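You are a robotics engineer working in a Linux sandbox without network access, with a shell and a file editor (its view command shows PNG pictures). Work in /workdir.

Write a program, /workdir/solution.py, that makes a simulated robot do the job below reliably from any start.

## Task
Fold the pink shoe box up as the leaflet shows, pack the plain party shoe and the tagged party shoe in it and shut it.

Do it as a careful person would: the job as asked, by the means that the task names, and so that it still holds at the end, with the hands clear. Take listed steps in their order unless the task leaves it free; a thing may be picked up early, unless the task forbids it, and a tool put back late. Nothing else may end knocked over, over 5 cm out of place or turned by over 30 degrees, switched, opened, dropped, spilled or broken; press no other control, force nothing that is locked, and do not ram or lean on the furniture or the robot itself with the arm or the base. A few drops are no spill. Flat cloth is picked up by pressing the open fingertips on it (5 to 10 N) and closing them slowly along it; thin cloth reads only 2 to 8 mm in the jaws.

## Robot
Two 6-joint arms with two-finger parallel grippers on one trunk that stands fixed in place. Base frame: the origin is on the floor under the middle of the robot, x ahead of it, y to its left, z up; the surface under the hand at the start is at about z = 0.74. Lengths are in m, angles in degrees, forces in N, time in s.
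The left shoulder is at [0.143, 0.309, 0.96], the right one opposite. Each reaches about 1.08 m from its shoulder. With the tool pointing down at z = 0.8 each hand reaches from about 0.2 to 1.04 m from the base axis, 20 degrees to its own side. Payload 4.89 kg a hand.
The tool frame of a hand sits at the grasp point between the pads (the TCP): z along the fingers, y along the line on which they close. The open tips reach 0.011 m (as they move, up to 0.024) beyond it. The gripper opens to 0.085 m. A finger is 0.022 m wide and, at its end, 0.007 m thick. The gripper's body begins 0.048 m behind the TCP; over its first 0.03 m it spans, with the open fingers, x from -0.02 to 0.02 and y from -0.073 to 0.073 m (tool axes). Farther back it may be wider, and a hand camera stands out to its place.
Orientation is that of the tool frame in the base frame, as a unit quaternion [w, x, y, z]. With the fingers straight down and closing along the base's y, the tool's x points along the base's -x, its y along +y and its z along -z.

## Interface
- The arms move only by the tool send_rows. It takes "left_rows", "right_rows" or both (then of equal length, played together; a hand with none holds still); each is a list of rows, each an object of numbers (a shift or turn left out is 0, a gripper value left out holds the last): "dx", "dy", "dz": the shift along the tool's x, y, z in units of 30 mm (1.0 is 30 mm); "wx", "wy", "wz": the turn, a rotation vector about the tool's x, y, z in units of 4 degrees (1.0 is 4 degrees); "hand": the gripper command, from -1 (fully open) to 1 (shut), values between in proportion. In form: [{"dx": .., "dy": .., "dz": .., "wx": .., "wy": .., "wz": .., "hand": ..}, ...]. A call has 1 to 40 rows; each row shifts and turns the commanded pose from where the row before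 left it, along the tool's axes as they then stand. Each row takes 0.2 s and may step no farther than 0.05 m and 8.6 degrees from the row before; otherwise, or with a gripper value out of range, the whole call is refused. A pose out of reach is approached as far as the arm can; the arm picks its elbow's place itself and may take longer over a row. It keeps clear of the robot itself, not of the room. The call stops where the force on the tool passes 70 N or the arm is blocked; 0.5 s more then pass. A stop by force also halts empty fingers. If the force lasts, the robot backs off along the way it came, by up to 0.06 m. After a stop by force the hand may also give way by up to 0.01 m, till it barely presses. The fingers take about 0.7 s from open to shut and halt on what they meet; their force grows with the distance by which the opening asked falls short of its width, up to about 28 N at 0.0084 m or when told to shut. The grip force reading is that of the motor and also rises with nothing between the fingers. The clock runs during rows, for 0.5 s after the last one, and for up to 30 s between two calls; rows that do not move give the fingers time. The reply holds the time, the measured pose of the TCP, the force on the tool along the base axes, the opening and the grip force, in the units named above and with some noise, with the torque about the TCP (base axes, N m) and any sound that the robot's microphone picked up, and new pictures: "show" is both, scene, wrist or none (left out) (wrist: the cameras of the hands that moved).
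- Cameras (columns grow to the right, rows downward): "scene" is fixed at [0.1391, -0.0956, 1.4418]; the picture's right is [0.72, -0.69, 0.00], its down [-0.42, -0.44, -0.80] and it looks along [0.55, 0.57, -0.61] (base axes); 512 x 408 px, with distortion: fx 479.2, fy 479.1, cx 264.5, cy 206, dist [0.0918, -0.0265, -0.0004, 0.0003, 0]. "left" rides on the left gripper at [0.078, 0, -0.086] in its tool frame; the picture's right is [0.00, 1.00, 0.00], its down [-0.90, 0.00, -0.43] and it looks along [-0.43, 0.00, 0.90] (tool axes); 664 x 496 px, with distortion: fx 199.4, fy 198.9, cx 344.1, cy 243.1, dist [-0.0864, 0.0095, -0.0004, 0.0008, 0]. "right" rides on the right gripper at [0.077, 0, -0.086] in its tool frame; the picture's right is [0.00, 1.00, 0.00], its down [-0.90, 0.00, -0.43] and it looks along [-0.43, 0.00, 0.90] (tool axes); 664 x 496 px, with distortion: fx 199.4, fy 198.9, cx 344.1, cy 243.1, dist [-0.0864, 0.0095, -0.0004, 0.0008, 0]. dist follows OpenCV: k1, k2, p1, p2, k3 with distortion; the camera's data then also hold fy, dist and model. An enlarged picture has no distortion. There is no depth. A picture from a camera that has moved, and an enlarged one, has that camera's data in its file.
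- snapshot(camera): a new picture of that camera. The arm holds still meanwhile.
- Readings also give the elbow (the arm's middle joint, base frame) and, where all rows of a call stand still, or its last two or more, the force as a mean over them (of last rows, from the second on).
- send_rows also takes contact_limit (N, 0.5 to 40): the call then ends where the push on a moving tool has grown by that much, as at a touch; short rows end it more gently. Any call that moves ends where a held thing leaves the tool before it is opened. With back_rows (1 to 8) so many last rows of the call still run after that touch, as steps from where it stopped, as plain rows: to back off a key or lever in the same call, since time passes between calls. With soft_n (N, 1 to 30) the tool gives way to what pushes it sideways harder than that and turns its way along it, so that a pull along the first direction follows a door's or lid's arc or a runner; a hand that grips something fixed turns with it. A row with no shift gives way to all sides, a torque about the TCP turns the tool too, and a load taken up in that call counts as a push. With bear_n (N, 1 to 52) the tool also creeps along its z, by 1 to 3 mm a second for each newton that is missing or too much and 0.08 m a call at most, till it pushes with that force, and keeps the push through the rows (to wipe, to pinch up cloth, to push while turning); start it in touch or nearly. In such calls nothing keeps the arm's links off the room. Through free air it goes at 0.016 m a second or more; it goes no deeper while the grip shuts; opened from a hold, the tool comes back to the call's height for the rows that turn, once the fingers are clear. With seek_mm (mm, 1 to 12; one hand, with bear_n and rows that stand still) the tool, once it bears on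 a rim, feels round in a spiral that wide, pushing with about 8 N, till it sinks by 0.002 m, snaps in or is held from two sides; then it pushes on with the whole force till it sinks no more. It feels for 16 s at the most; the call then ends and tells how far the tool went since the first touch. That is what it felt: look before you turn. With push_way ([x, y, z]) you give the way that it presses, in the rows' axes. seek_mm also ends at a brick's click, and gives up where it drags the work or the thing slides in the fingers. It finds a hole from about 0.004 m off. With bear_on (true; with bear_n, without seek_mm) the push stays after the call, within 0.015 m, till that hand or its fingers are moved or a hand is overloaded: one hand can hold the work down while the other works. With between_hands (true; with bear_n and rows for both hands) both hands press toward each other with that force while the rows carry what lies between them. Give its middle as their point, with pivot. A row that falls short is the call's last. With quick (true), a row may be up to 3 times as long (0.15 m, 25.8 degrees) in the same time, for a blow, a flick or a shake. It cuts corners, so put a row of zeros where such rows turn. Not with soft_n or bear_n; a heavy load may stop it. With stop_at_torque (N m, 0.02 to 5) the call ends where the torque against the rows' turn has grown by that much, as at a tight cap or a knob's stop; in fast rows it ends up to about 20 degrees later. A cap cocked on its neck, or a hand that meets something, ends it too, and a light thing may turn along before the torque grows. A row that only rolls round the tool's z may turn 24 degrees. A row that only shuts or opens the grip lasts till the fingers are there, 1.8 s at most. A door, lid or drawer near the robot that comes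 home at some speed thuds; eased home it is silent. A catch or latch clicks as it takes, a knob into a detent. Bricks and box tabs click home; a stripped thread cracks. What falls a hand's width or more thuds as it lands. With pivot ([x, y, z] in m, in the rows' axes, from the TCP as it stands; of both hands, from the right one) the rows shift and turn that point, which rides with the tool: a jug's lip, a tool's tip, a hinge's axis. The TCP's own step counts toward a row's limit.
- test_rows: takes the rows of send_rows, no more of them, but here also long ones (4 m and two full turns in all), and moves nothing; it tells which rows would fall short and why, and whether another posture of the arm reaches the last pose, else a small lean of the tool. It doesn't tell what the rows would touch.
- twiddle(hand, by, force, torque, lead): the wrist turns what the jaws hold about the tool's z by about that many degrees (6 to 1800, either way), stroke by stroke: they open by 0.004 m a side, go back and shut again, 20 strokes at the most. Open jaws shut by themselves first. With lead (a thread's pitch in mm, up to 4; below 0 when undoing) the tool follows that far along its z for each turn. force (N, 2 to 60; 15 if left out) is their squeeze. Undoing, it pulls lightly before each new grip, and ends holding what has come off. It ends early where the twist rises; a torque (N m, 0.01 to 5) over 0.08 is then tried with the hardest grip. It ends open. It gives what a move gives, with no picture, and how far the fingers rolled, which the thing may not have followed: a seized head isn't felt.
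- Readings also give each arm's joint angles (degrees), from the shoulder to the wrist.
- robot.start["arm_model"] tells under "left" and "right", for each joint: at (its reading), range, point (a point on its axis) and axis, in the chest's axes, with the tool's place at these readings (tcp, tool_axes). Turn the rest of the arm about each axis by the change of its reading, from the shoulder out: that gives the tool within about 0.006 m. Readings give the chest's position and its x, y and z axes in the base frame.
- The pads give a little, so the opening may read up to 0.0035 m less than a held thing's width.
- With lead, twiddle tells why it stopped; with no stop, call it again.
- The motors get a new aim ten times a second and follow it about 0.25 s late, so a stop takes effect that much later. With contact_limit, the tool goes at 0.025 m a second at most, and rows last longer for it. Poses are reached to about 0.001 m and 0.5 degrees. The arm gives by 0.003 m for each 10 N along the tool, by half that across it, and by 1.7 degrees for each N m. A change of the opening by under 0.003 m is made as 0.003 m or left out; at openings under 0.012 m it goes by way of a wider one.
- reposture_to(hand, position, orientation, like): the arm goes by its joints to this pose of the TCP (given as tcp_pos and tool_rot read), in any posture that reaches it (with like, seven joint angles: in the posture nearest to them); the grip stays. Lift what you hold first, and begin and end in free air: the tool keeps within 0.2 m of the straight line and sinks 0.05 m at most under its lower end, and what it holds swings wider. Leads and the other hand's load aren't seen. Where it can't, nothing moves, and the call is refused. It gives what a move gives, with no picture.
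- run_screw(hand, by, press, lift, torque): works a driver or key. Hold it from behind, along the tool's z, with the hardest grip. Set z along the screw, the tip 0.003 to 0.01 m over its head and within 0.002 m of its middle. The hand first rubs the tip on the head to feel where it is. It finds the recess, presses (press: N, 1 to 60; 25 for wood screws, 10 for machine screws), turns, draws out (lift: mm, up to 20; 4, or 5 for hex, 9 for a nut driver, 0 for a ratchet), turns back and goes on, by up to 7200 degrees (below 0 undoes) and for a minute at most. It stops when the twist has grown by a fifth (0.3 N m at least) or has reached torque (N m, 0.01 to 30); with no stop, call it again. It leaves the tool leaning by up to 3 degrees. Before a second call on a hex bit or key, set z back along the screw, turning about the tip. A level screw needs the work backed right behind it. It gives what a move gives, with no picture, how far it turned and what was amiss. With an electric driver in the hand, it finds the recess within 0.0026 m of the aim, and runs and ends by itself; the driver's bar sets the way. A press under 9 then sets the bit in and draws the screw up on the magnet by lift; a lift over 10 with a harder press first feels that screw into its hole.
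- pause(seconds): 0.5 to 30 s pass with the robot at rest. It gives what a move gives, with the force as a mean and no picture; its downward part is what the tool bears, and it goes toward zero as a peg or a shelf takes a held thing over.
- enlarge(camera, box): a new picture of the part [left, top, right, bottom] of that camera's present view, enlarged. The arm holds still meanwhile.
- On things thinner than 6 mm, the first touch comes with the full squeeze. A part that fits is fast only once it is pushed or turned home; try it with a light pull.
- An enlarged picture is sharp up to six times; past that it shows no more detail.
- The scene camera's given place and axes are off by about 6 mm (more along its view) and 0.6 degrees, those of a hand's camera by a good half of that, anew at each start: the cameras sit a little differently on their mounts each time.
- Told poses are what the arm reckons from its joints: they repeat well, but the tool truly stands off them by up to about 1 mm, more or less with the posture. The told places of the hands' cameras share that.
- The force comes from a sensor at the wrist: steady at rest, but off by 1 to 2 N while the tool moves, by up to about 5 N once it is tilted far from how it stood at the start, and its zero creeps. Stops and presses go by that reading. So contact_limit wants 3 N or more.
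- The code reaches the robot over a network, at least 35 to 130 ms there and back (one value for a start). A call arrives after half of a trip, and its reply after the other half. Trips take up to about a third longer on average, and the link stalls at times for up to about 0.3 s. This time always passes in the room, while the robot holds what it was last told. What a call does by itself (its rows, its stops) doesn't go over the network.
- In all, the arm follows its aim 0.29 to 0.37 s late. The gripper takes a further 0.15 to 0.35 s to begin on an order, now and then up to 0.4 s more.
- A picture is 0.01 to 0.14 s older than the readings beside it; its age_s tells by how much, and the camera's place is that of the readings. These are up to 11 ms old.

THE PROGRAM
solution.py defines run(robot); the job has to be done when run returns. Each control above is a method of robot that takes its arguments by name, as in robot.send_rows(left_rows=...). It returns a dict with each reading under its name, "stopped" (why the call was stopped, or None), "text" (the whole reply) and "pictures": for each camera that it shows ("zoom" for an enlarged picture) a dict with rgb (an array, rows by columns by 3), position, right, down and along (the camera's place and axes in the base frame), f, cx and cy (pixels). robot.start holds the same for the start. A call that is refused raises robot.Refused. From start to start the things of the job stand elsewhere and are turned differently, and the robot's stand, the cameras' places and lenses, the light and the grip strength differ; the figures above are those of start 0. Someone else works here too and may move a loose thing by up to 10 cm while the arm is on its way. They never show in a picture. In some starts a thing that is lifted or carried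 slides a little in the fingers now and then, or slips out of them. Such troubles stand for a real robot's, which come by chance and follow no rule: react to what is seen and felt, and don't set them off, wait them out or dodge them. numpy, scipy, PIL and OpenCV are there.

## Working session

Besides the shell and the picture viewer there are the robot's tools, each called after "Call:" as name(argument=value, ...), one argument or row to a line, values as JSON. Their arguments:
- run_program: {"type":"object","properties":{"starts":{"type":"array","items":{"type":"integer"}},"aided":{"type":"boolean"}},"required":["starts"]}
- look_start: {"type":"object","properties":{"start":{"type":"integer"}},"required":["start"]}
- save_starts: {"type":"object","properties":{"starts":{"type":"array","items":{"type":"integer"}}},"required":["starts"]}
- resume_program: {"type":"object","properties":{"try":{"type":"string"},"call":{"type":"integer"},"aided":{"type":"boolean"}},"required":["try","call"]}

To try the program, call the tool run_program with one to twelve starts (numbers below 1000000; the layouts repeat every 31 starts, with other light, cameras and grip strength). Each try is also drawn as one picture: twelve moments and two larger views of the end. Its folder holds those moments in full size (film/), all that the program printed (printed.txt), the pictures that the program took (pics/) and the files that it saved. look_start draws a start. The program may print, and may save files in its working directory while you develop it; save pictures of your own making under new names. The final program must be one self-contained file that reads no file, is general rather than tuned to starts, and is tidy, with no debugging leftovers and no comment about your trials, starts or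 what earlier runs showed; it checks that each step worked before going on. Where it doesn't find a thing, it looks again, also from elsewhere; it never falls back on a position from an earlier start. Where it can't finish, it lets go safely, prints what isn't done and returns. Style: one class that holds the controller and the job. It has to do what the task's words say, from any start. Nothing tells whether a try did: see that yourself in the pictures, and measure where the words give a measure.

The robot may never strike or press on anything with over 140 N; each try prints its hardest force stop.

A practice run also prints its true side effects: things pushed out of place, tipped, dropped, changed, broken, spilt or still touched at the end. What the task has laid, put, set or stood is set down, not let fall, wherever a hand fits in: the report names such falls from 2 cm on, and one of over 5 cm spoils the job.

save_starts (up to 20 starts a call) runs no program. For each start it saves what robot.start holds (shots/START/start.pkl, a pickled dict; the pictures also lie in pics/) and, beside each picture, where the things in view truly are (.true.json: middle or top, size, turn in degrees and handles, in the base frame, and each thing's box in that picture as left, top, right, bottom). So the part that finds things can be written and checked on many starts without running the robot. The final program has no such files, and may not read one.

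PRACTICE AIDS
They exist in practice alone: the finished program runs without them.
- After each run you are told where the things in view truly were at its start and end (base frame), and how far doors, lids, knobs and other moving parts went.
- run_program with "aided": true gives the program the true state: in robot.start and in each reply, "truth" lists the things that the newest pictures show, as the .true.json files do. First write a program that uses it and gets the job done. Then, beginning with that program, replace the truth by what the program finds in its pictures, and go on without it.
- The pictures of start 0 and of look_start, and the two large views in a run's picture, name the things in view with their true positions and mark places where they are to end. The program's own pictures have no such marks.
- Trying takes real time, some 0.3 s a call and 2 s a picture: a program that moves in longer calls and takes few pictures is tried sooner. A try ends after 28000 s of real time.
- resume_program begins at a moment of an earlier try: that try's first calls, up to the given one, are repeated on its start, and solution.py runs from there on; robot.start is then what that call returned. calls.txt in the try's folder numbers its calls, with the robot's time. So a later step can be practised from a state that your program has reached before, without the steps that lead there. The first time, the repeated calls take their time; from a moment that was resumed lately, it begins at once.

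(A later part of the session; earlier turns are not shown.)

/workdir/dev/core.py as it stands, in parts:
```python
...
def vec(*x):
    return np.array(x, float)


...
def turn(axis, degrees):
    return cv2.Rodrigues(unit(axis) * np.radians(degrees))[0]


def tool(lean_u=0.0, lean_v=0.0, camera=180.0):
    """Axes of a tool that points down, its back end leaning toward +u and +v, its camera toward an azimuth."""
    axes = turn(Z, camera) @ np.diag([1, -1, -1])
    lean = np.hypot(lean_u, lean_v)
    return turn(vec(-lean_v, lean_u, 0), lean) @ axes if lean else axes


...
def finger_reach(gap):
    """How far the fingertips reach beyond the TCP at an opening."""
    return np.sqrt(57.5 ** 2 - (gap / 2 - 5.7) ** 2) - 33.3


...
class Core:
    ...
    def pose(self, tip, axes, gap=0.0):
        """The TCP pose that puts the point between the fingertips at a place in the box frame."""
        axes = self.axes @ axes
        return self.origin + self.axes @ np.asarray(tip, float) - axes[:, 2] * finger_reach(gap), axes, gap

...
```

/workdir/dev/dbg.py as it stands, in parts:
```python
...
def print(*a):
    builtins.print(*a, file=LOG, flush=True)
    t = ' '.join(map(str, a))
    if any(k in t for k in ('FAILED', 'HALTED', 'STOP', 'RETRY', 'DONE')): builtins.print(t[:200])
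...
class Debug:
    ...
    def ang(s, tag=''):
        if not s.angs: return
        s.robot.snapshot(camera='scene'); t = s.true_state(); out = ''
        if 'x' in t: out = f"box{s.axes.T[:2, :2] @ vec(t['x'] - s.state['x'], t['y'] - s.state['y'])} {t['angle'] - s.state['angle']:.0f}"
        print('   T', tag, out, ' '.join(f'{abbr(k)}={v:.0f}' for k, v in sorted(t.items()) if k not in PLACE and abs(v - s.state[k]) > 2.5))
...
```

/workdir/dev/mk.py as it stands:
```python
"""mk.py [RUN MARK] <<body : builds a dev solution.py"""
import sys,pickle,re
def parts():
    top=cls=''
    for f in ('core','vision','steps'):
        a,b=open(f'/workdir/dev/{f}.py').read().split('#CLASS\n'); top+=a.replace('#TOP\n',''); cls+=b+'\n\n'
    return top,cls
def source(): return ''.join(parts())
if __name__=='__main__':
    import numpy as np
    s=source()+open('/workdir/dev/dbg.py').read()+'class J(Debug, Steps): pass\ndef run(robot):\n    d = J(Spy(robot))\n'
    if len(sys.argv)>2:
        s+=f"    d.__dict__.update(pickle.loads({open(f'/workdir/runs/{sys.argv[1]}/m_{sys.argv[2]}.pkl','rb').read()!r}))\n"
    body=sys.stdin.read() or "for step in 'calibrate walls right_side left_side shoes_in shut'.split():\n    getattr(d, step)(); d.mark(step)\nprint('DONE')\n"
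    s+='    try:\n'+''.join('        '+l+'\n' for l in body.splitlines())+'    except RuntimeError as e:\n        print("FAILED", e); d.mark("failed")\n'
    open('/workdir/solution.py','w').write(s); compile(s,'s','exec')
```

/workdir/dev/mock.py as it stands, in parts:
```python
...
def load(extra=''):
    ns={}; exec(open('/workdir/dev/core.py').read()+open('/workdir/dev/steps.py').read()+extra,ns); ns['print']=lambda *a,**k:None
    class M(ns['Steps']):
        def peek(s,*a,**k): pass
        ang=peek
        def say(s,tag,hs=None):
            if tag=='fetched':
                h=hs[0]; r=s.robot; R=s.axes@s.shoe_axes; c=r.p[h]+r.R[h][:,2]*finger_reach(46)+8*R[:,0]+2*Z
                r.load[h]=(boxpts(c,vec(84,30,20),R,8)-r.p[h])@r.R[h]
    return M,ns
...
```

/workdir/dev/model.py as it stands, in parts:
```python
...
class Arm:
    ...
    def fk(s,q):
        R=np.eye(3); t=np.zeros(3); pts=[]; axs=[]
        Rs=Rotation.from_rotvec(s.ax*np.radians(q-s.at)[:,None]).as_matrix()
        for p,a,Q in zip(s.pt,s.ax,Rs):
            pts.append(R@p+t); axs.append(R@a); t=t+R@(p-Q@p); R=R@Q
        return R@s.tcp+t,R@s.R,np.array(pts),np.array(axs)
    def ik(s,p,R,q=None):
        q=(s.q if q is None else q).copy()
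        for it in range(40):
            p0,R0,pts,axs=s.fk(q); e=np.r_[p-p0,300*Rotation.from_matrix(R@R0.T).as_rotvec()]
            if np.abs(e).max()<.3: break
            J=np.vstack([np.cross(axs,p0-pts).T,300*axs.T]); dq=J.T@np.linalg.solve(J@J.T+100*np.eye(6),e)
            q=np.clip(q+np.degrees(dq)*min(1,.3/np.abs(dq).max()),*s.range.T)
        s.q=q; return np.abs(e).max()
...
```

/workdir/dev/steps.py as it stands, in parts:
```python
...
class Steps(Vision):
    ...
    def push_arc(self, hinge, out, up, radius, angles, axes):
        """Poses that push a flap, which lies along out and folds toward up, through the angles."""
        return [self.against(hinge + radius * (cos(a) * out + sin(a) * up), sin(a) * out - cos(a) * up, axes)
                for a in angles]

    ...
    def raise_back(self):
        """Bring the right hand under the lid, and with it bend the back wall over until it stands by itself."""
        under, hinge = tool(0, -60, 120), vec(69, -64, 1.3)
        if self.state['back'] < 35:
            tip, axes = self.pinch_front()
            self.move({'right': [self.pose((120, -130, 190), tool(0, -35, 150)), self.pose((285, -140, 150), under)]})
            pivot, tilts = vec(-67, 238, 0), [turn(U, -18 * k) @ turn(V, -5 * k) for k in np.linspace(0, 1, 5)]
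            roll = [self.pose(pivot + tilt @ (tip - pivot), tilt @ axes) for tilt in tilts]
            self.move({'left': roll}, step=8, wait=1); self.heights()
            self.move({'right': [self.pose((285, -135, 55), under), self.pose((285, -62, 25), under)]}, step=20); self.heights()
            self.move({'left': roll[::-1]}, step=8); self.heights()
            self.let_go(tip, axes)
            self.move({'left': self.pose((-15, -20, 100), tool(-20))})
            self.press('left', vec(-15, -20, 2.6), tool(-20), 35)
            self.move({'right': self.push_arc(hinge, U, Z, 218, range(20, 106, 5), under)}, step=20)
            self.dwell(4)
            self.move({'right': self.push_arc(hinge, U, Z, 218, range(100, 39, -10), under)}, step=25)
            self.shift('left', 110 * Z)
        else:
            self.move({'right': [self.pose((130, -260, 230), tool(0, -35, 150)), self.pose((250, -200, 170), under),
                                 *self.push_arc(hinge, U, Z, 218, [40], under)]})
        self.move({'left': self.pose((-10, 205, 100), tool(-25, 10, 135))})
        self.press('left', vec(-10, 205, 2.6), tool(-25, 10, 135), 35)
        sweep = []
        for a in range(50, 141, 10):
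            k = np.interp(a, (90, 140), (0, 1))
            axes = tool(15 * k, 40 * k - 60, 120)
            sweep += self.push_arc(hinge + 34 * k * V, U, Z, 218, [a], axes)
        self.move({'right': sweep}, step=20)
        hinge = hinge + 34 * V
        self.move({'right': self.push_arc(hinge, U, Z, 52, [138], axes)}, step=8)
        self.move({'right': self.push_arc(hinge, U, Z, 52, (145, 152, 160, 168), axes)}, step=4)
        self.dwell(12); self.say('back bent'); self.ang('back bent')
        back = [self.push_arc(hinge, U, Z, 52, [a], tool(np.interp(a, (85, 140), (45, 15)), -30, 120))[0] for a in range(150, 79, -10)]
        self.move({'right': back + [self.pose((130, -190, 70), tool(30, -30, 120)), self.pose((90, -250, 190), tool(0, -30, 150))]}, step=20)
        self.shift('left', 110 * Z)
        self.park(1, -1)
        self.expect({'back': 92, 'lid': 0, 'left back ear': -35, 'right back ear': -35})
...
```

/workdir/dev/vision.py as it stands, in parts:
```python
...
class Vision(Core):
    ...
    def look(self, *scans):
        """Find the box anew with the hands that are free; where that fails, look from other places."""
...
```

View /workdir/start0/pics/000_right.png

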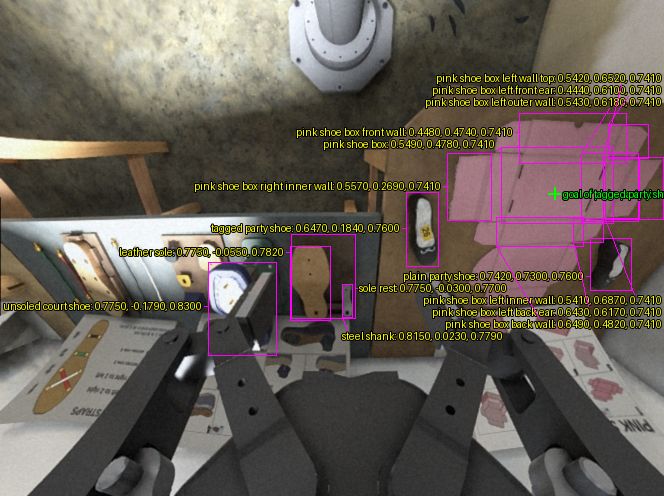

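```bash
cd /workdir/dev; cat > t11.py <<'EOF'
from model import *
B=turn(Z,-46); O=vec(626,-10,740)
def go(arm,tip,R):
    R=B@R; p=O+B@np.array(tip,float)-R[:,2]*finger_reach(0); e=arm.ik(p,R); return e
for tip,lu,lv in (((285,-120,88),3,-52),((285,-52,42),3,-52),((285,-52,42),5,-50),((130,-190,70),30,-30),((75,-30,50),45,-30),((15,-265,50),-15,-35),((15,-245,14),-15,-35)):
    a=Arm('right')
    for k in np.linspace(0,1,8): e=go(a,vec(120,-130,190)*(1-k)+k*vec(*tip),tool(lu*k,-35+(lv+35)*k,150-30*k))
    p,R,pts,ax=a.fk(a.q)
    print(tip,lu,lv,round(e,1),'w1',(pts[3]-O)@B,'w2',(pts[4]-O)@B)
EOF
python3 t11.py; cd ..; python3 - <<'EOF'
p='dev/steps.py'; s=open(p).read()
s=s.replace("under, hinge = tool(0, -60, 120), vec(69, -64, 1.3)","under, hinge = tool(4, -51, 120), vec(69, -58, 1.3)")
s=s.replace("turn(U, -18 * k) @ turn(V, -5 * k)","turn(U, -24 * k) @ turn(V, -5 * k)")
s=s.replace("[self.pose((285, -135, 55), under), self.pose((285, -62, 25), under)]","[self.pose((285, -115, 80), under), self.pose((285, -52, 40), under)]")
s=s.replace("axes = tool(15 * k, 40 * k - 60, 120)\n            sweep += self.push_arc(hinge + 34 * k * V","axes = tool(4 + 11 * k, 31 * k - 51, 120)\n            sweep += self.push_arc(hinge + 28 * k * V")
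s=s.replace("hinge = hinge + 34 * V","hinge = hinge + 28 * V")
open(p,'w').write(s)
EOF
python3 dev/mk.py 057_start2 x <<'EOF'
d.angs = True; d.verbose = True
d.raise_back()
d.look('back'); d.ang()
EOF
```

```text
(285, -120, 88) 3 -52 0.0 w1 [ 278.9 -483.1  204. ] w2 [ 219.2 -370.9  204. ]
(285, -52, 42) 3 -52 0.0 w1 [ 299.2 -413.5  150.3] w2 [ 227.8 -308.4  150.3]
(285, -52, 42) 5 -50 0.0 w1 [ 304.9 -409.3  162.2] w2 [ 233.5 -304.3  162.2]
(130, -190, 70) 30 -30 0.0 w1 [ 239.7 -476.4  287.1] w2 [ 173.3 -368.1  287.1]
(75, -30, 50) 45 -30 0.0 w1 [ 275.7 -307.7  232.1] w2 [ 185.8 -217.9  232.1]
(15, -265, 50) -15 -35 0.0 w1 [  -0.1 -557.4  199. ] w2 [ -99.5 -478.3  199. ]
(15, -245, 14) -15 -35 0.0 w1 [   6.7 -534.6  162.5] w2 [ -96.3 -460.2  162.5]
```

Call:
resume_program(
  try="057_start2",
  call=50,
  aided=true,
)

```text
start 2: the program ran to its end; ended at 201 s after 37 calls; force stops 0; side effects: none; picture: runs/062_start2/film.png
truly, at the start (base frame, m): pink shoe box middle [0.627, -0.085, 0.741], turned -129.0 degrees; plain party shoe middle [0.966, -0.06, 0.76], turned -65.0 degrees; pink shoe box inside top [0.63, -0.087, 0.743], turned -129.0 degrees; tagged party shoe middle [0.564, -0.384, 0.76], turned -53.0 degrees; pink shoe box right lid wing middle [0.706, -0.306, 0.741], turned to 0.0 degrees (shut 90.0, open 0.0); pink shoe box right back ear middle [0.618, -0.253, 0.741], turned to 0.0 degrees (shut 90.0, open 0.0); pink shoe box left front ear middle [0.637, 0.083, 0.741], turned to -0.0 degrees (shut 90.0, open 0.0); pink shoe box right inner wall middle [0.494, -0.246, 0.741], turned to 0.0 degrees (shut 90.0, open 0.0); pink shoe box right wall top middle [0.516, -0.22, 0.741], turned to 0.0 degrees (shut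 90.0, open 0.0); pink shoe box left wall top middle [0.739, 0.05, 0.741], turned to 0.0 degrees (shut 90.0, open 0.0); pink shoe box left outer wall middle [0.716, 0.023, 0.741], turned to 0.0 degrees (shut 90.0, open 0.0); pink shoe box left inner wall middle [0.76, 0.077, 0.741], turned to 0.0 degrees (shut 90.0, open 0.0); pink shoe box right outer wall middle [0.538, -0.193, 0.741], turned to 0.0 degrees (shut 90.0, open 0.0); pink shoe box front wall middle [0.55, -0.021, 0.741], turned to 0.0 degrees (shut 90.0, open 0.0); leaflet middle [0.93, -0.395, 0.873], turned -137.0 degrees; pink shoe box lid middle [0.781, -0.212, 0.741], turned to -0.0 degrees (shut 90.0, open 0.0)
truly, at the end (base frame, m): pink shoe box middle [0.624, -0.005, 0.741], turned -134.0 degrees; plain party shoe middle [0.966, -0.06, 0.76], turned -65.0 degrees; pink shoe box inside top [0.627, -0.008, 0.743], turned -134.0 degrees; tagged party shoe middle [0.564, -0.384, 0.76], turned -53.0 degrees; pink shoe box right lid wing middle [0.578, -0.128, 0.873], turned to 2.8 degrees (shut 90.0, open 0.0); pink shoe box tuck flap middle [0.656, -0.036, 0.966], turned to 1.3 degrees (shut 90.0, open 0.0); pink shoe box left lid wing middle [0.748, 0.043, 0.873], turned to 1.1 degrees (shut 90.0, open 0.0); pink shoe box lid middle [0.664, -0.043, 0.871], turned to 0.2 degrees (shut 90.0, open 0.0); pink shoe box left front ear middle [0.659, 0.148, 0.772], turned to -25.5 degrees (shut 90.0, open 0.0); pink shoe box right back ear middle [0.593, -0.156, 0.773], turned to -34.7 degrees (shut 90.0, open 0.0); pink shoe box right front ear middle [0.472, -0.041, 0.772], turned to -27.0 degrees (shut 90.0, open 0.0); pink shoe box left back ear middle [0.775, 0.03, 0.773], turned to -34.8 degrees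 (shut 90.0, open 0.0); pink shoe box right wall top middle [0.502, -0.13, 0.742], turned to 0.0 degrees (shut 90.0, open 0.0); pink shoe box left wall top middle [0.747, 0.12, 0.742], turned to -0.7 degrees (shut 90.0, open 0.0); pink shoe box left outer wall middle [0.722, 0.095, 0.742], turned to 0.1 degrees (shut 90.0, open 0.0); pink shoe box right outer wall middle [0.526, -0.105, 0.742], turned to 0.0 degrees (shut 90.0, open 0.0)
truly, parts that move: pink shoe box right lid wing turns from 90 (shut) to 0 (open) degrees: 0 at the start, 0 to 5.6 on the way, 2.8 at the end; pink shoe box right back ear turns from 90 (shut) to 0 (open) degrees: 0 at the start, -64.7 to 0.2 on the way, -34.7 at the end; pink shoe box left front ear turns from 90 (shut) to 0 (open) degrees: -0 at the start, -27.5 to -0 on the way, -25.5 at the end; pink shoe box right inner wall turns from 90 (shut) to 0 (open) degrees: 0 at the start, 0 to 0 on the way, 0 at the end; pink shoe box right wall top turns from 90 (shut) to 0 (open) degrees: 0 at the start, 0 to 0 on the way, 0 at the end; pink shoe box left wall top turns from 90 (shut) to 0 (open) degrees: 0 at the start, -0.7 to 2.5 on the way, -0.7 at the end; pink shoe box left outer wall turns from 90 (shut) to 0 (open) degrees: 0 at the start, 0 to 5.4 on the way, 0.1 at the end; pink shoe box left inner wall turns from 90 (shut) to 0 (open) degrees: 0 at the start, 0 to 2.1 on the way, 0.6 at the end
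```

```bash
cd /workdir; cat runs/062_start2/log.txt
```

```text
[1] |l [-70 35 124] F[0 0 0] w35.6
[3] look 521/578 min0.84 d[0.5 0.2] ERR[0.6 1.1] 0.1
[4] |l [-69 34 34] F[-1 0 0] w35.6
[5] |l [-69 35 33] F[-0 0 0] w2.6
[6] |r [ 285 -140 150] F[ 2 2 -0] w0.0
[7] |l [-72 66 112] F[-0 1 -0] w2.6
   H base[-1. 17. 90.] LIW[  2. 212.  16.]2.0 FW[-72.  33. 126.]77.4 BW[99. 11. 78.]-0.2 RLW[ 198. -105.  116.]0.2 TF[291.  -1.  56.]0.0 L[197.   6.  67.]0.0 w2.6
[9] |r [286 -53 40] F[ 4 -1 2] w0.0
   H base[-0. 20. 88.] LIW[ -4. 216.  16.]2.1 FW[-72.  34. 125.]77.6 BW[99. 17. 75.]-0.2 RLW[202. -97. 110.]0.2 TF[291.  11.  49.]-0.2 L[197.  14.  62.]-0.3 w3.3
[11] |l [-70 35 34] F[-1 -0 2] w3.3
   H base[-2. -0. 18.] LIW[ -4. 209.  21.]1.3 FW[-69.  -1.  33.]103.4 BW[95.  1. 43.]1.9 RLW[ 192. -119.   73.]5.5 TF[281.   2.  98.]-1.3 L[190.   1.  71.]1.2 w3.3
[13] |l [-70 35 33] F[-0 -0 0] w26.1
[14] |l [-70 35 103] F[-1 0 -0] w26.1
[15] |l [-15 -20 100] F[-1 -0 -0] w0.0
[16] |l [-15 -20 32] F[ 0 -0 1] w0.0
[17] |l [-15 -20 12] F[-0 -0 5] w0.0
[19] |r [ 21 -59 214] F[3 2 1] w0.0
[21] |r [244 -59 132] F[ 3 -1 1] w0.0
[22] |l [-13 -19 99] F[-0 -0 -1] w0.0 err[ 1 0 -17]
[23] |l [-11 204 100] F[-0 -0 -0] w0.0
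[24] |l [-11 204 32] F[-0 -0 0] w0.0
[25] |l [-10 205 12] F[-1 0 0] w0.0
[27] |r [-95 -31 145] F[1 1 1] w0.0
[28] |r [ 33 -31 40] F[1 1 3] w0.0
[29] |r [ 26 -31 32] F[14 -5 32] w0.0 err[ 6 -1 15]
[30] back bent |l [-10 206 7] F[-6 -5 34] w0.0 |r [ 20 -31 23] F[ 4 -1 14] w0.0 err[ 1 -1 6]
   T back bent box[-5.   2.5] 1 B=158 LBE=-65 L=-6 RBE=-65 RW=3
[32] |r [ 90 -251 190] F[ 1 2 -0] w0.0
[33] |l [ -9 206 100] F[ 0 -0 -0] w0.0 err[ 1 1 -17]
[34]
[36] look 734/771 min0.94 d[-5.1 3.6] ERR[-0.1 1. ] -0.8 B=97
   T  box[ 0. -1.] 1 RW=3
```

```bash
cd /workdir; sed -i 's/self.pose((285, -52, 40), under)/self.pose((285, -57, 40), under)/' dev/steps.py; python3 dev/mk.py </dev/null
```

```text
(no output)
```

Call:
run_program(
  starts=[3,5,6,7],
  aided=true,
)

```text
start 3: the program ran to its end; ended at 715 s after 286 calls; force stops 0; side effects: none; picture: runs/063_start3/film.png
truly, at the start (base frame, m): pink shoe box middle [0.614, 0.001, 0.741], turned -161.0 degrees; plain party shoe middle [0.885, 0.152, 0.76], turned -36.0 degrees; pink shoe box inside top [0.616, -0.003, 0.743], turned -161.0 degrees; tagged party shoe middle [0.628, -0.35, 0.76], turned -16.0 degrees; pink shoe box tuck flap middle [0.709, -0.278, 0.741], turned to -0.0 degrees (shut 90.0, open 0.0); pink shoe box left front ear middle [0.711, 0.139, 0.741], turned to -0.0 degrees (shut 90.0, open 0.0); pink shoe box lid middle [0.679, -0.188, 0.741], turned to -0.0 degrees (shut 90.0, open 0.0); pink shoe box right lid wing middle [0.565, -0.229, 0.741], turned to 0.0 degrees (shut 90.0, open 0.0); leaflet middle [0.942, -0.327, 0.873], turned -135.0 degrees; steel shank middle [0.486, -0.524, 0.779], turned 135.0 degrees; pink shoe box front wall middle [0.582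, 0.096, 0.741], turned to 0.0 degrees (shut 90.0, open 0.0); pink shoe box left lid wing middle [0.794, -0.151, 0.741], turned to 0.0 degrees (shut 90.0, open 0.0); pink shoe box left wall top middle [0.78, 0.057, 0.741], turned to 0.0 degrees (shut 90.0, open 0.0); pink shoe box left outer wall middle [0.747, 0.046, 0.741], turned to 0.0 degrees (shut 90.0, open 0.0); pink shoe box left inner wall middle [0.813, 0.068, 0.741], turned to 0.0 degrees (shut 90.0, open 0.0); pink shoe box back wall middle [0.647, -0.094, 0.741], turned to -0.0 degrees (shut 90.0, open 0.0)
truly, at the end (base frame, m): pink shoe box right wall top middle [0.557, -0.116, 0.805], turned to 85.5 degrees (shut 90.0, open 0.0); pink shoe box left wall top middle [0.638, 0.078, 0.805], turned to 86.3 degrees (shut 90.0, open 0.0); pink shoe box right lid wing middle [0.559, -0.109, 0.779], turned to 88.3 degrees (shut 90.0, open 0.0); pink shoe box left lid wing middle [0.634, 0.072, 0.779], turned to 87.9 degrees (shut 90.0, open 0.0); pink shoe box right outer wall middle [0.556, -0.119, 0.773], turned to 89.6 degrees (shut 90.0, open 0.0); pink shoe box right inner wall middle [0.559, -0.113, 0.774], turned to 94.5 degrees (shut 90.0, open 0.0); pink shoe box left outer wall middle [0.639, 0.081, 0.773], turned to 89.6 degrees (shut 90.0, open 0.0); pink shoe box left inner wall middle [0.637, 0.075, 0.774], turned to 94.1 degrees (shut 90.0, open 0.0); pink shoe box lid middle [0.598, -0.019, 0.803], turned to 90.5 degrees (shut 90.0, open 0.0); pink shoe box tuck flap middle [0.536, 0.006, 0.773], turned to 89.2 degrees (shut 90.0, open 0.0); pink shoe box front wall middle [0.534, 0.007, 0.773], turned to 89.2 degrees (shut 90.0, open 0.0); pink shoe box back wall middle [0.661, -0.045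, 0.773], turned to 91.1 degrees (shut 90.0, open 0.0); steel shank middle [0.486, -0.524, 0.779], turned 135.0 degrees
truly, parts that move: pink shoe box tuck flap turns from 90 (shut) to 0 (open) degrees: -0 at the start, -1.2 to 118.4 on the way, 89.2 at the end; pink shoe box left front ear turns from 90 (shut) to 0 (open) degrees: -0 at the start, -53.9 to 158.5 on the way, 89.6 at the end; pink shoe box lid turns from 90 (shut) to 0 (open) degrees: -0 at the start, -4.1 to 90.5 on the way, 90.5 at the end; pink shoe box right lid wing turns from 90 (shut) to 0 (open) degrees: 0 at the start, -0.6 to 94.1 on the way, 88.3 at the end; pink shoe box front wall turns from 90 (shut) to 0 (open) degrees: 0 at the start, 0 to 153.5 on the way, 89.2 at the end; pink shoe box left lid wing turns from 90 (shut) to 0 (open) degrees: 0 at the start, 0 to 95.1 on the way, 87.9 at the end; pink shoe box left wall top turns from 90 (shut) to 0 (open) degrees: 0 at the start, -0.8 to 91.4 on the way, 86.3 at the end; pink shoe box left outer wall turns from 90 (shut) to 0 (open) degrees: 0 at the start, 0 to 90.6 on the way, 89.6 at the end
[121] pressed 2 |r [ 33 -102 11] F[ 1 -1 3] w9.6 STOP in row 5 (right hand): the held thing left the tool; the commanded pose is now the measured one
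DONE

start 5: the program ran to its end; ended at 116 s after 47 calls; force stops 0; side effects: none; picture: runs/063_start5/film.png
truly, at the start (base frame, m): pink shoe box middle [0.692, 0.069, 0.741], turned -155.0 degrees; plain party shoe middle [1.02, 0.09, 0.76], turned -50.0 degrees; pink shoe box inside top [0.694, 0.065, 0.743], turned -155.0 degrees; tagged party shoe middle [0.638, -0.264, 0.76], turned -38.0 degrees; pink shoe box right lid wing middle [0.667, -0.164, 0.741], turned to 0.0 degrees (shut 90.0, open 0.0); pink shoe box tuck flap middle [0.816, -0.198, 0.741], turned to -0.0 degrees (shut 90.0, open 0.0); pink shoe box lid middle [0.776, -0.112, 0.741], turned to -0.0 degrees (shut 90.0, open 0.0); pink shoe box right back ear middle [0.61, -0.078, 0.741], turned to 0.0 degrees (shut 90.0, open 0.0); pink shoe box left front ear middle [0.773, 0.216, 0.741], turned to -0.0 degrees (shut 90.0, open 0.0); leaflet middle [0.978, -0.294, 0.873], turned -135.0 degrees; pink shoe box back wall middle [0.734, -0.022, 0.741], turned to -0.0 degrees (shut 90.0, open 0.0); pink shoe box front wall middle [0.65, 0.16, 0.741], turned to 0.0 degrees (shut 90.0, open 0.0); steel shank middle [0.557, -0.454, 0.779], turned 135.0 degrees; pink shoe box left lid wing middle [0.886, -0.063, 0.741], turned to 0.0 degrees (shut 90.0, open 0.0); pink shoe box left outer wall middle [0.819, 0.128, 0.741], turned to 0.0 degrees (shut 90.0, open 0.0); pink shoe box left wall top middle [0.85, 0.143, 0.741], turned to 0.0 degrees (shut 90.0, open 0.0)
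truly, at the end (base frame, m): pink shoe box middle [0.632, 0.033, 0.742], turned -135.0 degrees; plain party shoe middle [1.02, 0.09, 0.76], turned -50.0 degrees; pink shoe box inside top [0.635, 0.03, 0.743], turned -135.0 degrees; tagged party shoe middle [0.638, -0.264, 0.76], turned -38.0 degrees; pink shoe box front wall middle [0.583, 0.083, 0.773], turned to 89.3 degrees (shut 90.0, open 0.0); pink shoe box left front ear middle [0.668, 0.186, 0.772], turned to -27.0 degrees (shut 90.0, open 0.0); pink shoe box left outer wall middle [0.732, 0.132, 0.742], turned to 0.0 degrees (shut 90.0, open 0.0); pink shoe box right front ear middle [0.479, 0.0, 0.772], turned to -27.0 degrees (shut 90.0, open 0.0); pink shoe box left wall top middle [0.756, 0.156, 0.742], turned to -0.0 degrees (shut 90.0, open 0.0); pink shoe box back wall middle [0.703, -0.038, 0.742], turned to -0.0 degrees (shut 90.0, open 0.0); pink shoe box right outer wall middle [0.532, -0.065, 0.742], turned to 0.2 degrees (shut 90.0, open 0.0); pink shoe box left inner wall middle [0.781, 0.18, 0.742], turned to -0.0 degrees (shut 90.0, open 0.0); pink shoe box left back ear middle [0.798, 0.058, 0.742], turned to 0.0 degrees (shut 90.0, open 0.0); pink shoe box right wall top middle [0.507, -0.09, 0.742], turned to -0.0 degrees (shut 90.0, open 0.0); pink shoe box right back ear middle [0.605, -0.133, 0.742], turned to 0.2 degrees (shut 90.0, open 0.0); pink shoe box right inner wall middle [0.483, -0.114, 0.742], turned to -0.0 degrees (shut 90.0, open 0.0)
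truly, parts that move: pink shoe box right lid wing turns from 90 (shut) to 0 (open) degrees: 0 at the start, 0 to 0 on the way, 0 at the end; pink shoe box tuck flap turns from 90 (shut) to 0 (open) degrees: -0 at the start, -0 to -0 on the way, -0 at the end; pink shoe box lid turns from 90 (shut) to 0 (open) degrees: -0 at the start, -0 to -0 on the way, -0 at the end; pink shoe box right back ear turns from 90 (shut) to 0 (open) degrees: 0 at the start, 0 to 0.2 on the way, 0.2 at the end; pink shoe box left front ear turns from 90 (shut) to 0 (open) degrees: -0 at the start, -50.6 to -0 on the way, -27 at the end; pink shoe box back wall turns from 90 (shut) to 0 (open) degrees: -0 at the start, -0 to 0.4 on the way, -0 at the end; pink shoe box front wall turns from 90 (shut) to 0 (open) degrees: 0 at the start, 0 to 152.6 on the way, 89.3 at the end; pink shoe box left lid wing turns from 90 (shut) to 0 (open) degrees: 0 at the start, 0 to 0 on the way, 0 at the end
[47] HALTED |l [-70 34 90] F[ 0 0 -0] w26.1 ## left hand out of reach, approached as far as the arm can: row 3 (row 3: the arm would meet the other arm; short by 0.015 m and 0.0 degrees)
FAILED a pose is out of reach

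start 6: the program ran to its end; ended at 725 s after 313 calls; force stops 0; side effects: none; picture: runs/063_start6/film.png
truly, at the start (base frame, m): pink shoe box middle [0.691, 0.047, 0.741], turned -148.0 degrees; plain party shoe middle [0.957, 0.215, 0.76], turned -67.0 degrees; pink shoe box inside top [0.694, 0.044, 0.743], turned -148.0 degrees; tagged party shoe middle [0.635, -0.254, 0.76], turned -26.0 degrees; pink shoe box front wall middle [0.639, 0.132, 0.741], turned to 0.0 degrees (shut 90.0, open 0.0); pink shoe box right lid wing middle [0.695, -0.188, 0.741], turned to 0.0 degrees (shut 90.0, open 0.0); pink shoe box right back ear middle [0.628, -0.109, 0.741], turned to 0.0 degrees (shut 90.0, open 0.0); pink shoe box left front ear middle [0.755, 0.203, 0.741], turned to -0.0 degrees (shut 90.0, open 0.0); pink shoe box right front ear middle [0.523, 0.06, 0.741], turned to -0.0 degrees (shut 90.0, open 0.0); pink shoe box right wall top middle [0.543, -0.045, 0.741], turned to 0.0 degrees (shut 90.0, open 0.0); pink shoe box right inner wall middle [0.514, -0.063, 0.741], turned to 0.0 degrees (shut 90.0, open 0.0); pink shoe box right outer wall middle [0.572, -0.027, 0.741], turned to 0.0 degrees (shut 90.0, open 0.0); pink shoe box lid middle [0.797, -0.122, 0.741], turned to -0.0 degrees (shut 90.0, open 0.0); pink shoe box back wall middle [0.744, -0.039, 0.741], turned to -0.0 degrees (shut 90.0, open 0.0); pink shoe box tuck flap middle [0.847, -0.203, 0.741], turned to -0.0 degrees (shut 90.0, open 0.0); pink shoe box left outer wall middle [0.81, 0.121, 0.741], turned to 0.0 degrees (shut 90.0, open 0.0)
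truly, at the end (base frame, m): pink shoe box right wall top middle [0.554, -0.115, 0.805], turned to 87.8 degrees (shut 90.0, open 0.0); pink shoe box left wall top middle [0.637, 0.079, 0.805], turned to 83.6 degrees (shut 90.0, open 0.0); pink shoe box right lid wing middle [0.556, -0.107, 0.78], turned to 88.5 degrees (shut 90.0, open 0.0); pink shoe box left lid wing middle [0.633, 0.072, 0.78], turned to 87.9 degrees (shut 90.0, open 0.0); pink shoe box right outer wall middle [0.553, -0.118, 0.773], turned to 89.6 degrees (shut 90.0, open 0.0); pink shoe box right inner wall middle [0.555, -0.111, 0.774], turned to 92.0 degrees (shut 90.0, open 0.0); pink shoe box left outer wall middle [0.638, 0.082, 0.773], turned to 89.6 degrees (shut 90.0, open 0.0); pink shoe box left inner wall middle [0.636, 0.076, 0.774], turned to 96.7 degrees (shut 90.0, open 0.0); pink shoe box lid middle [0.596, -0.018, 0.803], turned to 89.9 degrees (shut 90.0, open 0.0); pink shoe box tuck flap middle [0.534, 0.008, 0.774], turned to 89.8 degrees (shut 90.0, open 0.0); pink shoe box front wall middle [0.532, 0.009, 0.773], turned to 89.2 degrees (shut 90.0, open 0.0); pink shoe box back wall middle [0.658, -0.045, 0.773], turned to 91.2 degrees (shut 90.0, open 0.0); steel shank middle [0.557, -0.454, 0.779], turned 135.0 degrees; leather sole middle [0.473, -0.481, 0.782], turned 135.0 degrees; sole rest middle [0.491, -0.463, 0.77], turned 135.0 degrees
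truly, parts that move: pink shoe box front wall turns from 90 (shut) to 0 (open) degrees: 0 at the start, 0 to 152.8 on the way, 89.2 at the end; pink shoe box right lid wing turns from 90 (shut) to 0 (open) degrees: 0 at the start, -0.1 to 95.5 on the way, 88.5 at the end; pink shoe box right back ear turns from 90 (shut) to 0 (open) degrees: 0 at the start, -59.8 to 151.7 on the way, 89.6 at the end; pink shoe box left front ear turns from 90 (shut) to 0 (open) degrees: -0 at the start, -51.6 to 160.3 on the way, 89.6 at the end; pink shoe box right front ear turns from 90 (shut) to 0 (open) degrees: -0 at the start, -51.6 to 156.6 on the way, 89.6 at the end; pink shoe box right wall top turns from 90 (shut) to 0 (open) degrees: 0 at the start, 0 to 92.2 on the way, 87.8 at the end; pink shoe box right inner wall turns from 90 (shut) to 0 (open) degrees: 0 at the start, 0 to 123.7 on the way, 92 at the end; pink shoe box right outer wall turns from 90 (shut) to 0 (open) degrees: 0 at the start, -0.1 to 90.6 on the way, 89.6 at the end
[239] HALTED |r [ 46 -250 29] F[ 1 -0 1] w34.0 STOP in row 6 (right hand): the held thing left the tool; the commanded pose is now the measured one
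DONE

start 7: the program ran to its end; ended at 700 s after 293 calls; force stops 0; side effects: none; picture: runs/063_start7/film.png
truly, at the start (base frame, m): pink shoe box middle [0.69, -0.004, 0.741], turned -144.0 degrees; plain party shoe middle [0.996, 0.019, 0.76], turned -55.0 degrees; pink shoe box inside top [0.692, -0.007, 0.743], turned -144.0 degrees; tagged party shoe middle [0.686, -0.337, 0.76], turned -78.0 degrees; steel shank middle [0.557, -0.524, 0.779], turned 135.0 degrees; leather sole middle [0.473, -0.552, 0.782], turned 135.0 degrees; sole rest middle [0.491, -0.534, 0.77], turned 135.0 degrees; pink shoe box front wall middle [0.631, 0.077, 0.741], turned to 0.0 degrees (shut 90.0, open 0.0); pink shoe box left front ear middle [0.741, 0.157, 0.741], turned to -0.0 degrees (shut 90.0, open 0.0); pink shoe box right lid wing middle [0.712, -0.237, 0.741], turned to 0.0 degrees (shut 90.0, open 0.0); pink shoe box right back ear middle [0.639, -0.164, 0.741], turned to 0.0 degrees (shut 90.0, open 0.0); unsoled court shoe middle [0.386, -0.639, 0.83], turned 135.0 degrees; pink shoe box right front ear middle [0.522, -0.004, 0.741], turned to -0.0 degrees (shut 90.0, open 0.0); pink shoe box left outer wall middle [0.803, 0.079, 0.741], turned to 0.0 degrees (shut 90.0, open 0.0); pink shoe box right inner wall middle [0.521, -0.127, 0.741], turned to 0.0 degrees (shut 90.0, open 0.0); pink shoe box left wall top middle [0.831, 0.1, 0.741], turned to 0.0 degrees (shut 90.0, open 0.0)
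truly, at the end (base frame, m): pink shoe box middle [0.634, -0.026, 0.741], turned -113.0 degrees; pink shoe box right wall top middle [0.593, -0.123, 0.805], turned to 84.6 degrees (shut 90.0, open 0.0); pink shoe box left wall top middle [0.674, 0.071, 0.805], turned to 83.9 degrees (shut 90.0, open 0.0); pink shoe box right lid wing middle [0.595, -0.116, 0.779], turned to 88.5 degrees (shut 90.0, open 0.0); pink shoe box left lid wing middle [0.671, 0.065, 0.779], turned to 87.9 degrees (shut 90.0, open 0.0); pink shoe box right outer wall middle [0.592, -0.126, 0.773], turned to 89.6 degrees (shut 90.0, open 0.0); pink shoe box right inner wall middle [0.595, -0.12, 0.774], turned to 95.2 degrees (shut 90.0, open 0.0); pink shoe box left outer wall middle [0.676, 0.074, 0.773], turned to 89.6 degrees (shut 90.0, open 0.0); pink shoe box left inner wall middle [0.673, 0.068, 0.774], turned to 96.4 degrees (shut 90.0, open 0.0); pink shoe box lid middle [0.634, -0.026, 0.803], turned to 90.2 degrees (shut 90.0, open 0.0); pink shoe box tuck flap middle [0.573, 0.0, 0.773], turned to 89.4 degrees (shut 90.0, open 0.0); pink shoe box front wall middle [0.57, 0.001, 0.773], turned to 89.2 degrees (shut 90.0, open 0.0); pink shoe box back wall middle [0.697, -0.052, 0.773], turned to 91.2 degrees (shut 90.0, open 0.0); steel shank middle [0.557, -0.524, 0.779], turned 135.0 degrees
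truly, parts that move: pink shoe box front wall turns from 90 (shut) to 0 (open) degrees: 0 at the start, 0 to 153.5 on the way, 89.2 at the end; pink shoe box left front ear turns from 90 (shut) to 0 (open) degrees: -0 at the start, -53.9 to 157.3 on the way, 89.6 at the end; pink shoe box right lid wing turns from 90 (shut) to 0 (open) degrees: 0 at the start, 0 to 95.3 on the way, 88.5 at the end; pink shoe box right back ear turns from 90 (shut) to 0 (open) degrees: 0 at the start, -66.4 to 158.2 on the way, 89.6 at the end; pink shoe box right front ear turns from 90 (shut) to 0 (open) degrees: -0 at the start, -53.9 to 158.3 on the way, 89.6 at the end; pink shoe box left outer wall turns from 90 (shut) to 0 (open) degrees: 0 at the start, -0.1 to 90.6 on the way, 89.6 at the end; pink shoe box right inner wall turns from 90 (shut) to 0 (open) degrees: 0 at the start, 0 to 127.2 on the way, 95.2 at the end; pink shoe box left wall top turns from 90 (shut) to 0 (open) degrees: 0 at the start, -0.7 to 88.7 on the way, 83.9 at the end
DONE
```

```bash
cd /workdir; cat runs/063_start6/log.txt | cut -c1-170; tail -8 runs/063_start5/log.txt
```

```text
[17] look 1909/2008 min0.90 d[-1. 4.2] ERR[0. 0.1] -0.2
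[17] shoe 1.68 [ -4.8 316.9 0. ] -14 ERRplain[-2.5 2. 0. ] -5 t0
[17] shoe 1.51 [ 226.2 -207.6 0. ] 39 ERRtagge[-0.7 -1.1 0. ] 7 t0
=== calibrate [17] t=33
[20] look 301/313 min0.94 d[ 0.2 -0.3] ERR[ 0.2 -0.2] -0.1
lifted 18.0 [-18.    0.4  12.5] centre -0.1 low -1.3
[35] front bent |l [-24 31 24] F[-7 -2 9] w0.0 err[-1 1 3] |r [ 52 -38 3] F[ 4 -5 39] w0.0
[40] look 600/616 min0.97 d[ 0.6 -2.4] ERR[-0.5 -0.4] 0.4 F=91(91)
arrange (630, 10, -45) [689.4  45.2 -58.6] -32.7 -> [644.4  27.2 -43.6] -0.5
[43] look 547/618 min0.88 d[0.1 0.3] ERR[-0.4 -0.1] 0.4
[51] look 563/579 min0.94 d[-0.3 -0.6] ERR[-0.8 -0.8] 0.2
arrange (630, 10, -45) [643.8  27.  -43.8] -0.5 -> [640.8  27.  -43. ] -0.5
[54] look 421/503 min0.81 d[0.5 0.5] ERR[-0.3 -0.3] 0.3
[78] back bent |l [-10 205 6] F[-6 -8 35] w0.0 |r [ 22 -30 24] F[ 2 -2 14] w0.0 err[3 0 7]
[83] look 666/691 min0.96 d[-5.7 3.4] ERR[-0.9 -0.3] 0.3 B=95
=== walls [83] t=204
arrange (640, 0, -46) [642.1  33.4 -42.7] -1.2 -> [642.1  15.4 -45.7] -0.2
[86] look 438/493 min0.88 d[0.3 1.6] ERR[-0.6 1.3] 0.3
[90] look 251/300 min0.83 d[-0.3 -0.3] ERR[-1.2 -0.6] 0.2
[93] ear |l [-2 41 4] F[-10 -5 39] w0.0 |r [ 41 -67 24] F[0 1 0] w0.0
[96] look 285/311 min0.91 d[1.2 0.3] ERR[-0.8 -0.9] 0.1 LBE=-40(-31) RBE=92(90)
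[99] ear |l [-3 41 4] F[-8 -4 38] w0.0 |r [-38 -67 23] F[ 0 -1 1] w0.0
[102] look 289/321 min0.90 d[1.3 0.8] ERR[ 0.5 -0.1] -0.0 RFE=97(93)
lifted 15.4 [-0.6 -6.4 11. ] centre 0.6 low -0.1
[121] pressed 2 |r [ 35 -103 12] F[ 2 -6 40] w9.5
[126] look 704/814 min0.76 d[-8.3 0. ] ERR[-0.7 -0.4] 0.2 RBE=100(90) RO=89(90)
=== right_side [126] t=329
arrange (590, -20, -22) [638.3  38.2 -42.8] -16.7 -> [590.3 -18.8 -21.8] -0.0
[129] look 418/501 min0.82 d[-0. -0.] ERR[-0.7 -0.4] 0.2
[137] look 644/688 min0.93 d[-0.9 -0.1] ERR[-0.7 0.2] 0.0
arrange (590, -20, -22) [589.4 -18.6 -22. ] -0.0 -> [589.4 -18.6 -22. ] -0.0
[140] look 483/522 min0.82 d[ 0.5 -0.5] ERR[-0.2 -0.3] 0.2
[144] look 326/339 min0.96 d[0.1 0.5] ERR[-0.6 0.7] 0.1
[147] ear |l [43 67 24] F[-2 -1 2] w0.0 |r [ -3 -40 5] F[-5 -4 40] w0.0
[150] look 334/347 min0.96 d[0.3 0.5] ERR[-1.2 0.8] 0.2 LBE=98(94)
[153] ear |l [-40 68 23] F[-0 0 0] w0.0 |r [ -3 -40 5] F[-4 -4 39] w0.0
[156] look 315/330 min0.95 d[0.6 0.1] ERR[-0.2 -0.1] 0.3 LFE=100(96)
lifted 14.1 [0.3 2.7 1.6] centre 1.0 low -1.4
[174] pressed 2 |l [ 37 106 14] F[-4 0 40] w9.5 ## heard: click, click
[179] look 597/678 min0.84 d[-6.1 -0.1] ERR[-0. 0.2] 0.2 LBE=122(90) LO=89(90)
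=== left_side [179] t=470
arrange (620, 0, -42) [585.  -15.8 -21.8] -13.5 -> [645.   14.2 -36. ] -1.7
[182] look 420/583 min0.69 d[5.4 0.1] ERR[5.4 0.2] 0.8
[185] look 518/592 min0.81 d[-0. 0.3] ERR[-0.1 0.5] 0.2
[188] look 429/582 min0.69 d[ 5.3 -0.3] ERR[5.2 0.1] 0.7
[191] look 573/684 min0.77 d[0.1 0. ] ERR[0.1 0.5] 0.2
[194] look 385/519 min0.70 d[5.1 0. ] ERR[5.2 0.5] 0.7
[197] look 508/610 min0.80 d[-0.1 0.2] ERR[0. 0.7] 0.1
[206] look 655/730 min0.87 d[-1.1 -0.7] ERR[-0.4 0.1] -0.1
arrange (620, 0, -42) [643.8  14.3 -36.1] -1.7 -> [643.8  14.3 -36.1] -1.7
[208] shoe 1.94 [135.8 346.2 0. ] -35 ERRplain[ 0.8 -0. 0. ] -4 t0
[210] shoe 2.01 [137.2 346. 0. ] -32 ERRplain[2.1 0.5 0. ] -1 t0
[212] fetched |l [130 351 18] F[-1 -1 2] w42.0
[216] down |l [-5 9 22] F[-2 -1 3] w42.0
[221] look 663/743 min0.87 d[ 0. -0.] ERR[-0.3 0. ] -0.0
[221] shoe 1.68 [-6.6 -0.6 2.6] -91 ERRplain[ 3.9 0.3 -0.4] -2 t0
[224] look 256/312 min0.79 d[1.2 1.1] ERR[0.9 1.1] -0.2
[226] spread |l [-18 -0 19] F[-3 2 6] w63.2
[231] look 583/683 min0.82 d[ 7.8 -2.8] ERR[-0.6 -0.1] -0.6
[231] shoe 1.52 [34.3 6.7 2.6] -85 ERRplain[-0.1 0.7 -0.4] -4 t0
[233] shoe 2.16 [ 151. -214.9 0. ] 13 ERRtagge[ 2.3 -0.1 0. ] 1 t0
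[235] shoe 2.16 [ 151. -214.9 0. ] 13 ERRtagge[ 2.3 -0.1 0. ] 1 t0
[237] fetched |r [ 143 -217 18] F[ 0 -0 0] w45.6
[239] HALTED |r [ 46 -250 29] F[ 1 -0 1] w34.0 STOP in row 6 (right hand): the held thing left the tool; the commanded pose is now the measured one
[244] look 532/618 min0.77 d[ 0.1 -0.2] ERR[-0.5 -0.3] -0.5
[244] shoe 0.42 [ 10.4 -22.6 2.6] -48 ERRplain[ 25.5 -27.2 -0.4] 34 t0
[246] shoe 2.18 [ 88.8 -243.1 0. ] 7 ERRtagge[1.9 0.2 0. ] 1 t0
[248] shoe 2.14 [ 88.8 -243.1 0. ] 7 ERRtagge[1.9 0.2 0. ] 1 t0
[250] fetched |r [ 80 -244 18] F[ 0 -0 1] w45.2
[254] down |r [-29 -9 28] F[ 0 -0 -0] w45.2
[259] look 594/689 min0.81 d[-1.8 -0.1] ERR[-0.2 -0. ] 0.2
[259] shoe 1.39 [-31.5 -1.7 2.6] 90 ERRplain[ -1.7 -65.1 -0.4] 171 t0 ERRtagge[-1.2 1.7 -0.4] 0 t0
=== shoes_in [259] t=602
arrange (575, -10, -22) [646.9   8.1 -37.8] -11.4 -> [574.9  -9.9 -22. ] -0.0
[262] look 353/487 min0.70 d[1.4 0.4] ERR[1.2 0.4] 0.3
[270] look 542/607 min0.83 d[0.4 0.1] ERR[0.2 0.2] -0.4
arrange (575, -10, -22) [575.3  -9.9 -22.4] -0.0 -> [575.3  -9.9 -22.4] -0.0
[273] look 446/542 min0.81 d[0.6 0. ] ERR[0.8 0.2] -0.4
[277] tuck |l [ 46 -0 192] F[-2 -5 6] w2.7
[283] look 680/762 min0.85 d[23.3 0.5] ERR[ 0.1 -0.3] 0.5 T=48(48)
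[286] look 267/345 min0.76 d[ 0.5 -0.1] ERR[ 0.7 -0.5] 0.7
[289] wings |l [ 33 94 135] F[1 1 2] w2.7 |r [ 33 -95 135] F[ 1 -1 0] w2.7
[290] lid |l [-7 97 88] F[ 0 -3 9] w2.7 |r [ -7 -98 86] F[5 2 3] w2.7
[294] look 270/318 min0.85 d[ 0.3 -0.3] ERR[-3.1 0.1] 0.0
[296] touch |l [-29 20 175] F[ 0 -1 3] w50.3 |r [ -8 -98 86] F[4 1 4] w2.7
[300] stop |l [-29 20 176] F[-0 -1 4] w50.3 |r [ 82 -11 38] F[ 2 -1 2] w0.0
[301] tuck |l [-39 20 138] F[-2 -2 6] w50.8 |r [ 81 -11 37] F[ 1 -1 0] w0.0
[302] tuck |l [-35 20 114] F[-6 -0 7] w30.8 |r [ 82 -11 37] F[ 3 -1 -0] w0.0
[303] tuck |l [-41 20 93] F[-4 -1 5] w35.2 |r [ 82 -11 37] F[ 2 -1 0] w0.0
[304] open |l [-54 20 85] F[ 3 -2 6] w54.7 |r [ 81 -11 37] F[-0 -0 -0] w0.0
[307] shut |l [-60 20 49] F[ 1 -2 6] w54.7
[312] look 707/800 min0.85 d[-2.6 -0.1] ERR[-0.3 -0. ] -0.1 LW=65(88) L=87(90) RW=65(88) T=81
=== shut [313] t=724
DONE
lifted 17.1 [-17.8  -1.3  13.8] centre -0.6 low -0.5
[34] front bent |l [-25 31 25] F[-8 2 6] w0.0 err[-2 1 4] |r [ 52 -39 3] F[ 6 -4 40] w0.0
[39] look 807/830 min0.96 d[ 1.4 -0.3] ERR[-0.3 -1.1] 0.5 F=91(91)
arrange (630, 10, -45) [691.9  67.8 -65.5] -52.3 -> [631.9  31.8 -45.2] -0.4
[42] look 548/642 min0.74 d[0. 0.9] ERR[-0.2 -0.2] 0.6
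[47] HALTED |l [-70 34 90] F[ 0 0 -0] w26.1 ## left hand out of reach, approached as far as the arm can: row 3 (row 3: the arm would meet the other arm; short by 0.015 m and 0.0 degrees)
FAILED a pose is out of reach
=== failed [47] t=116
```

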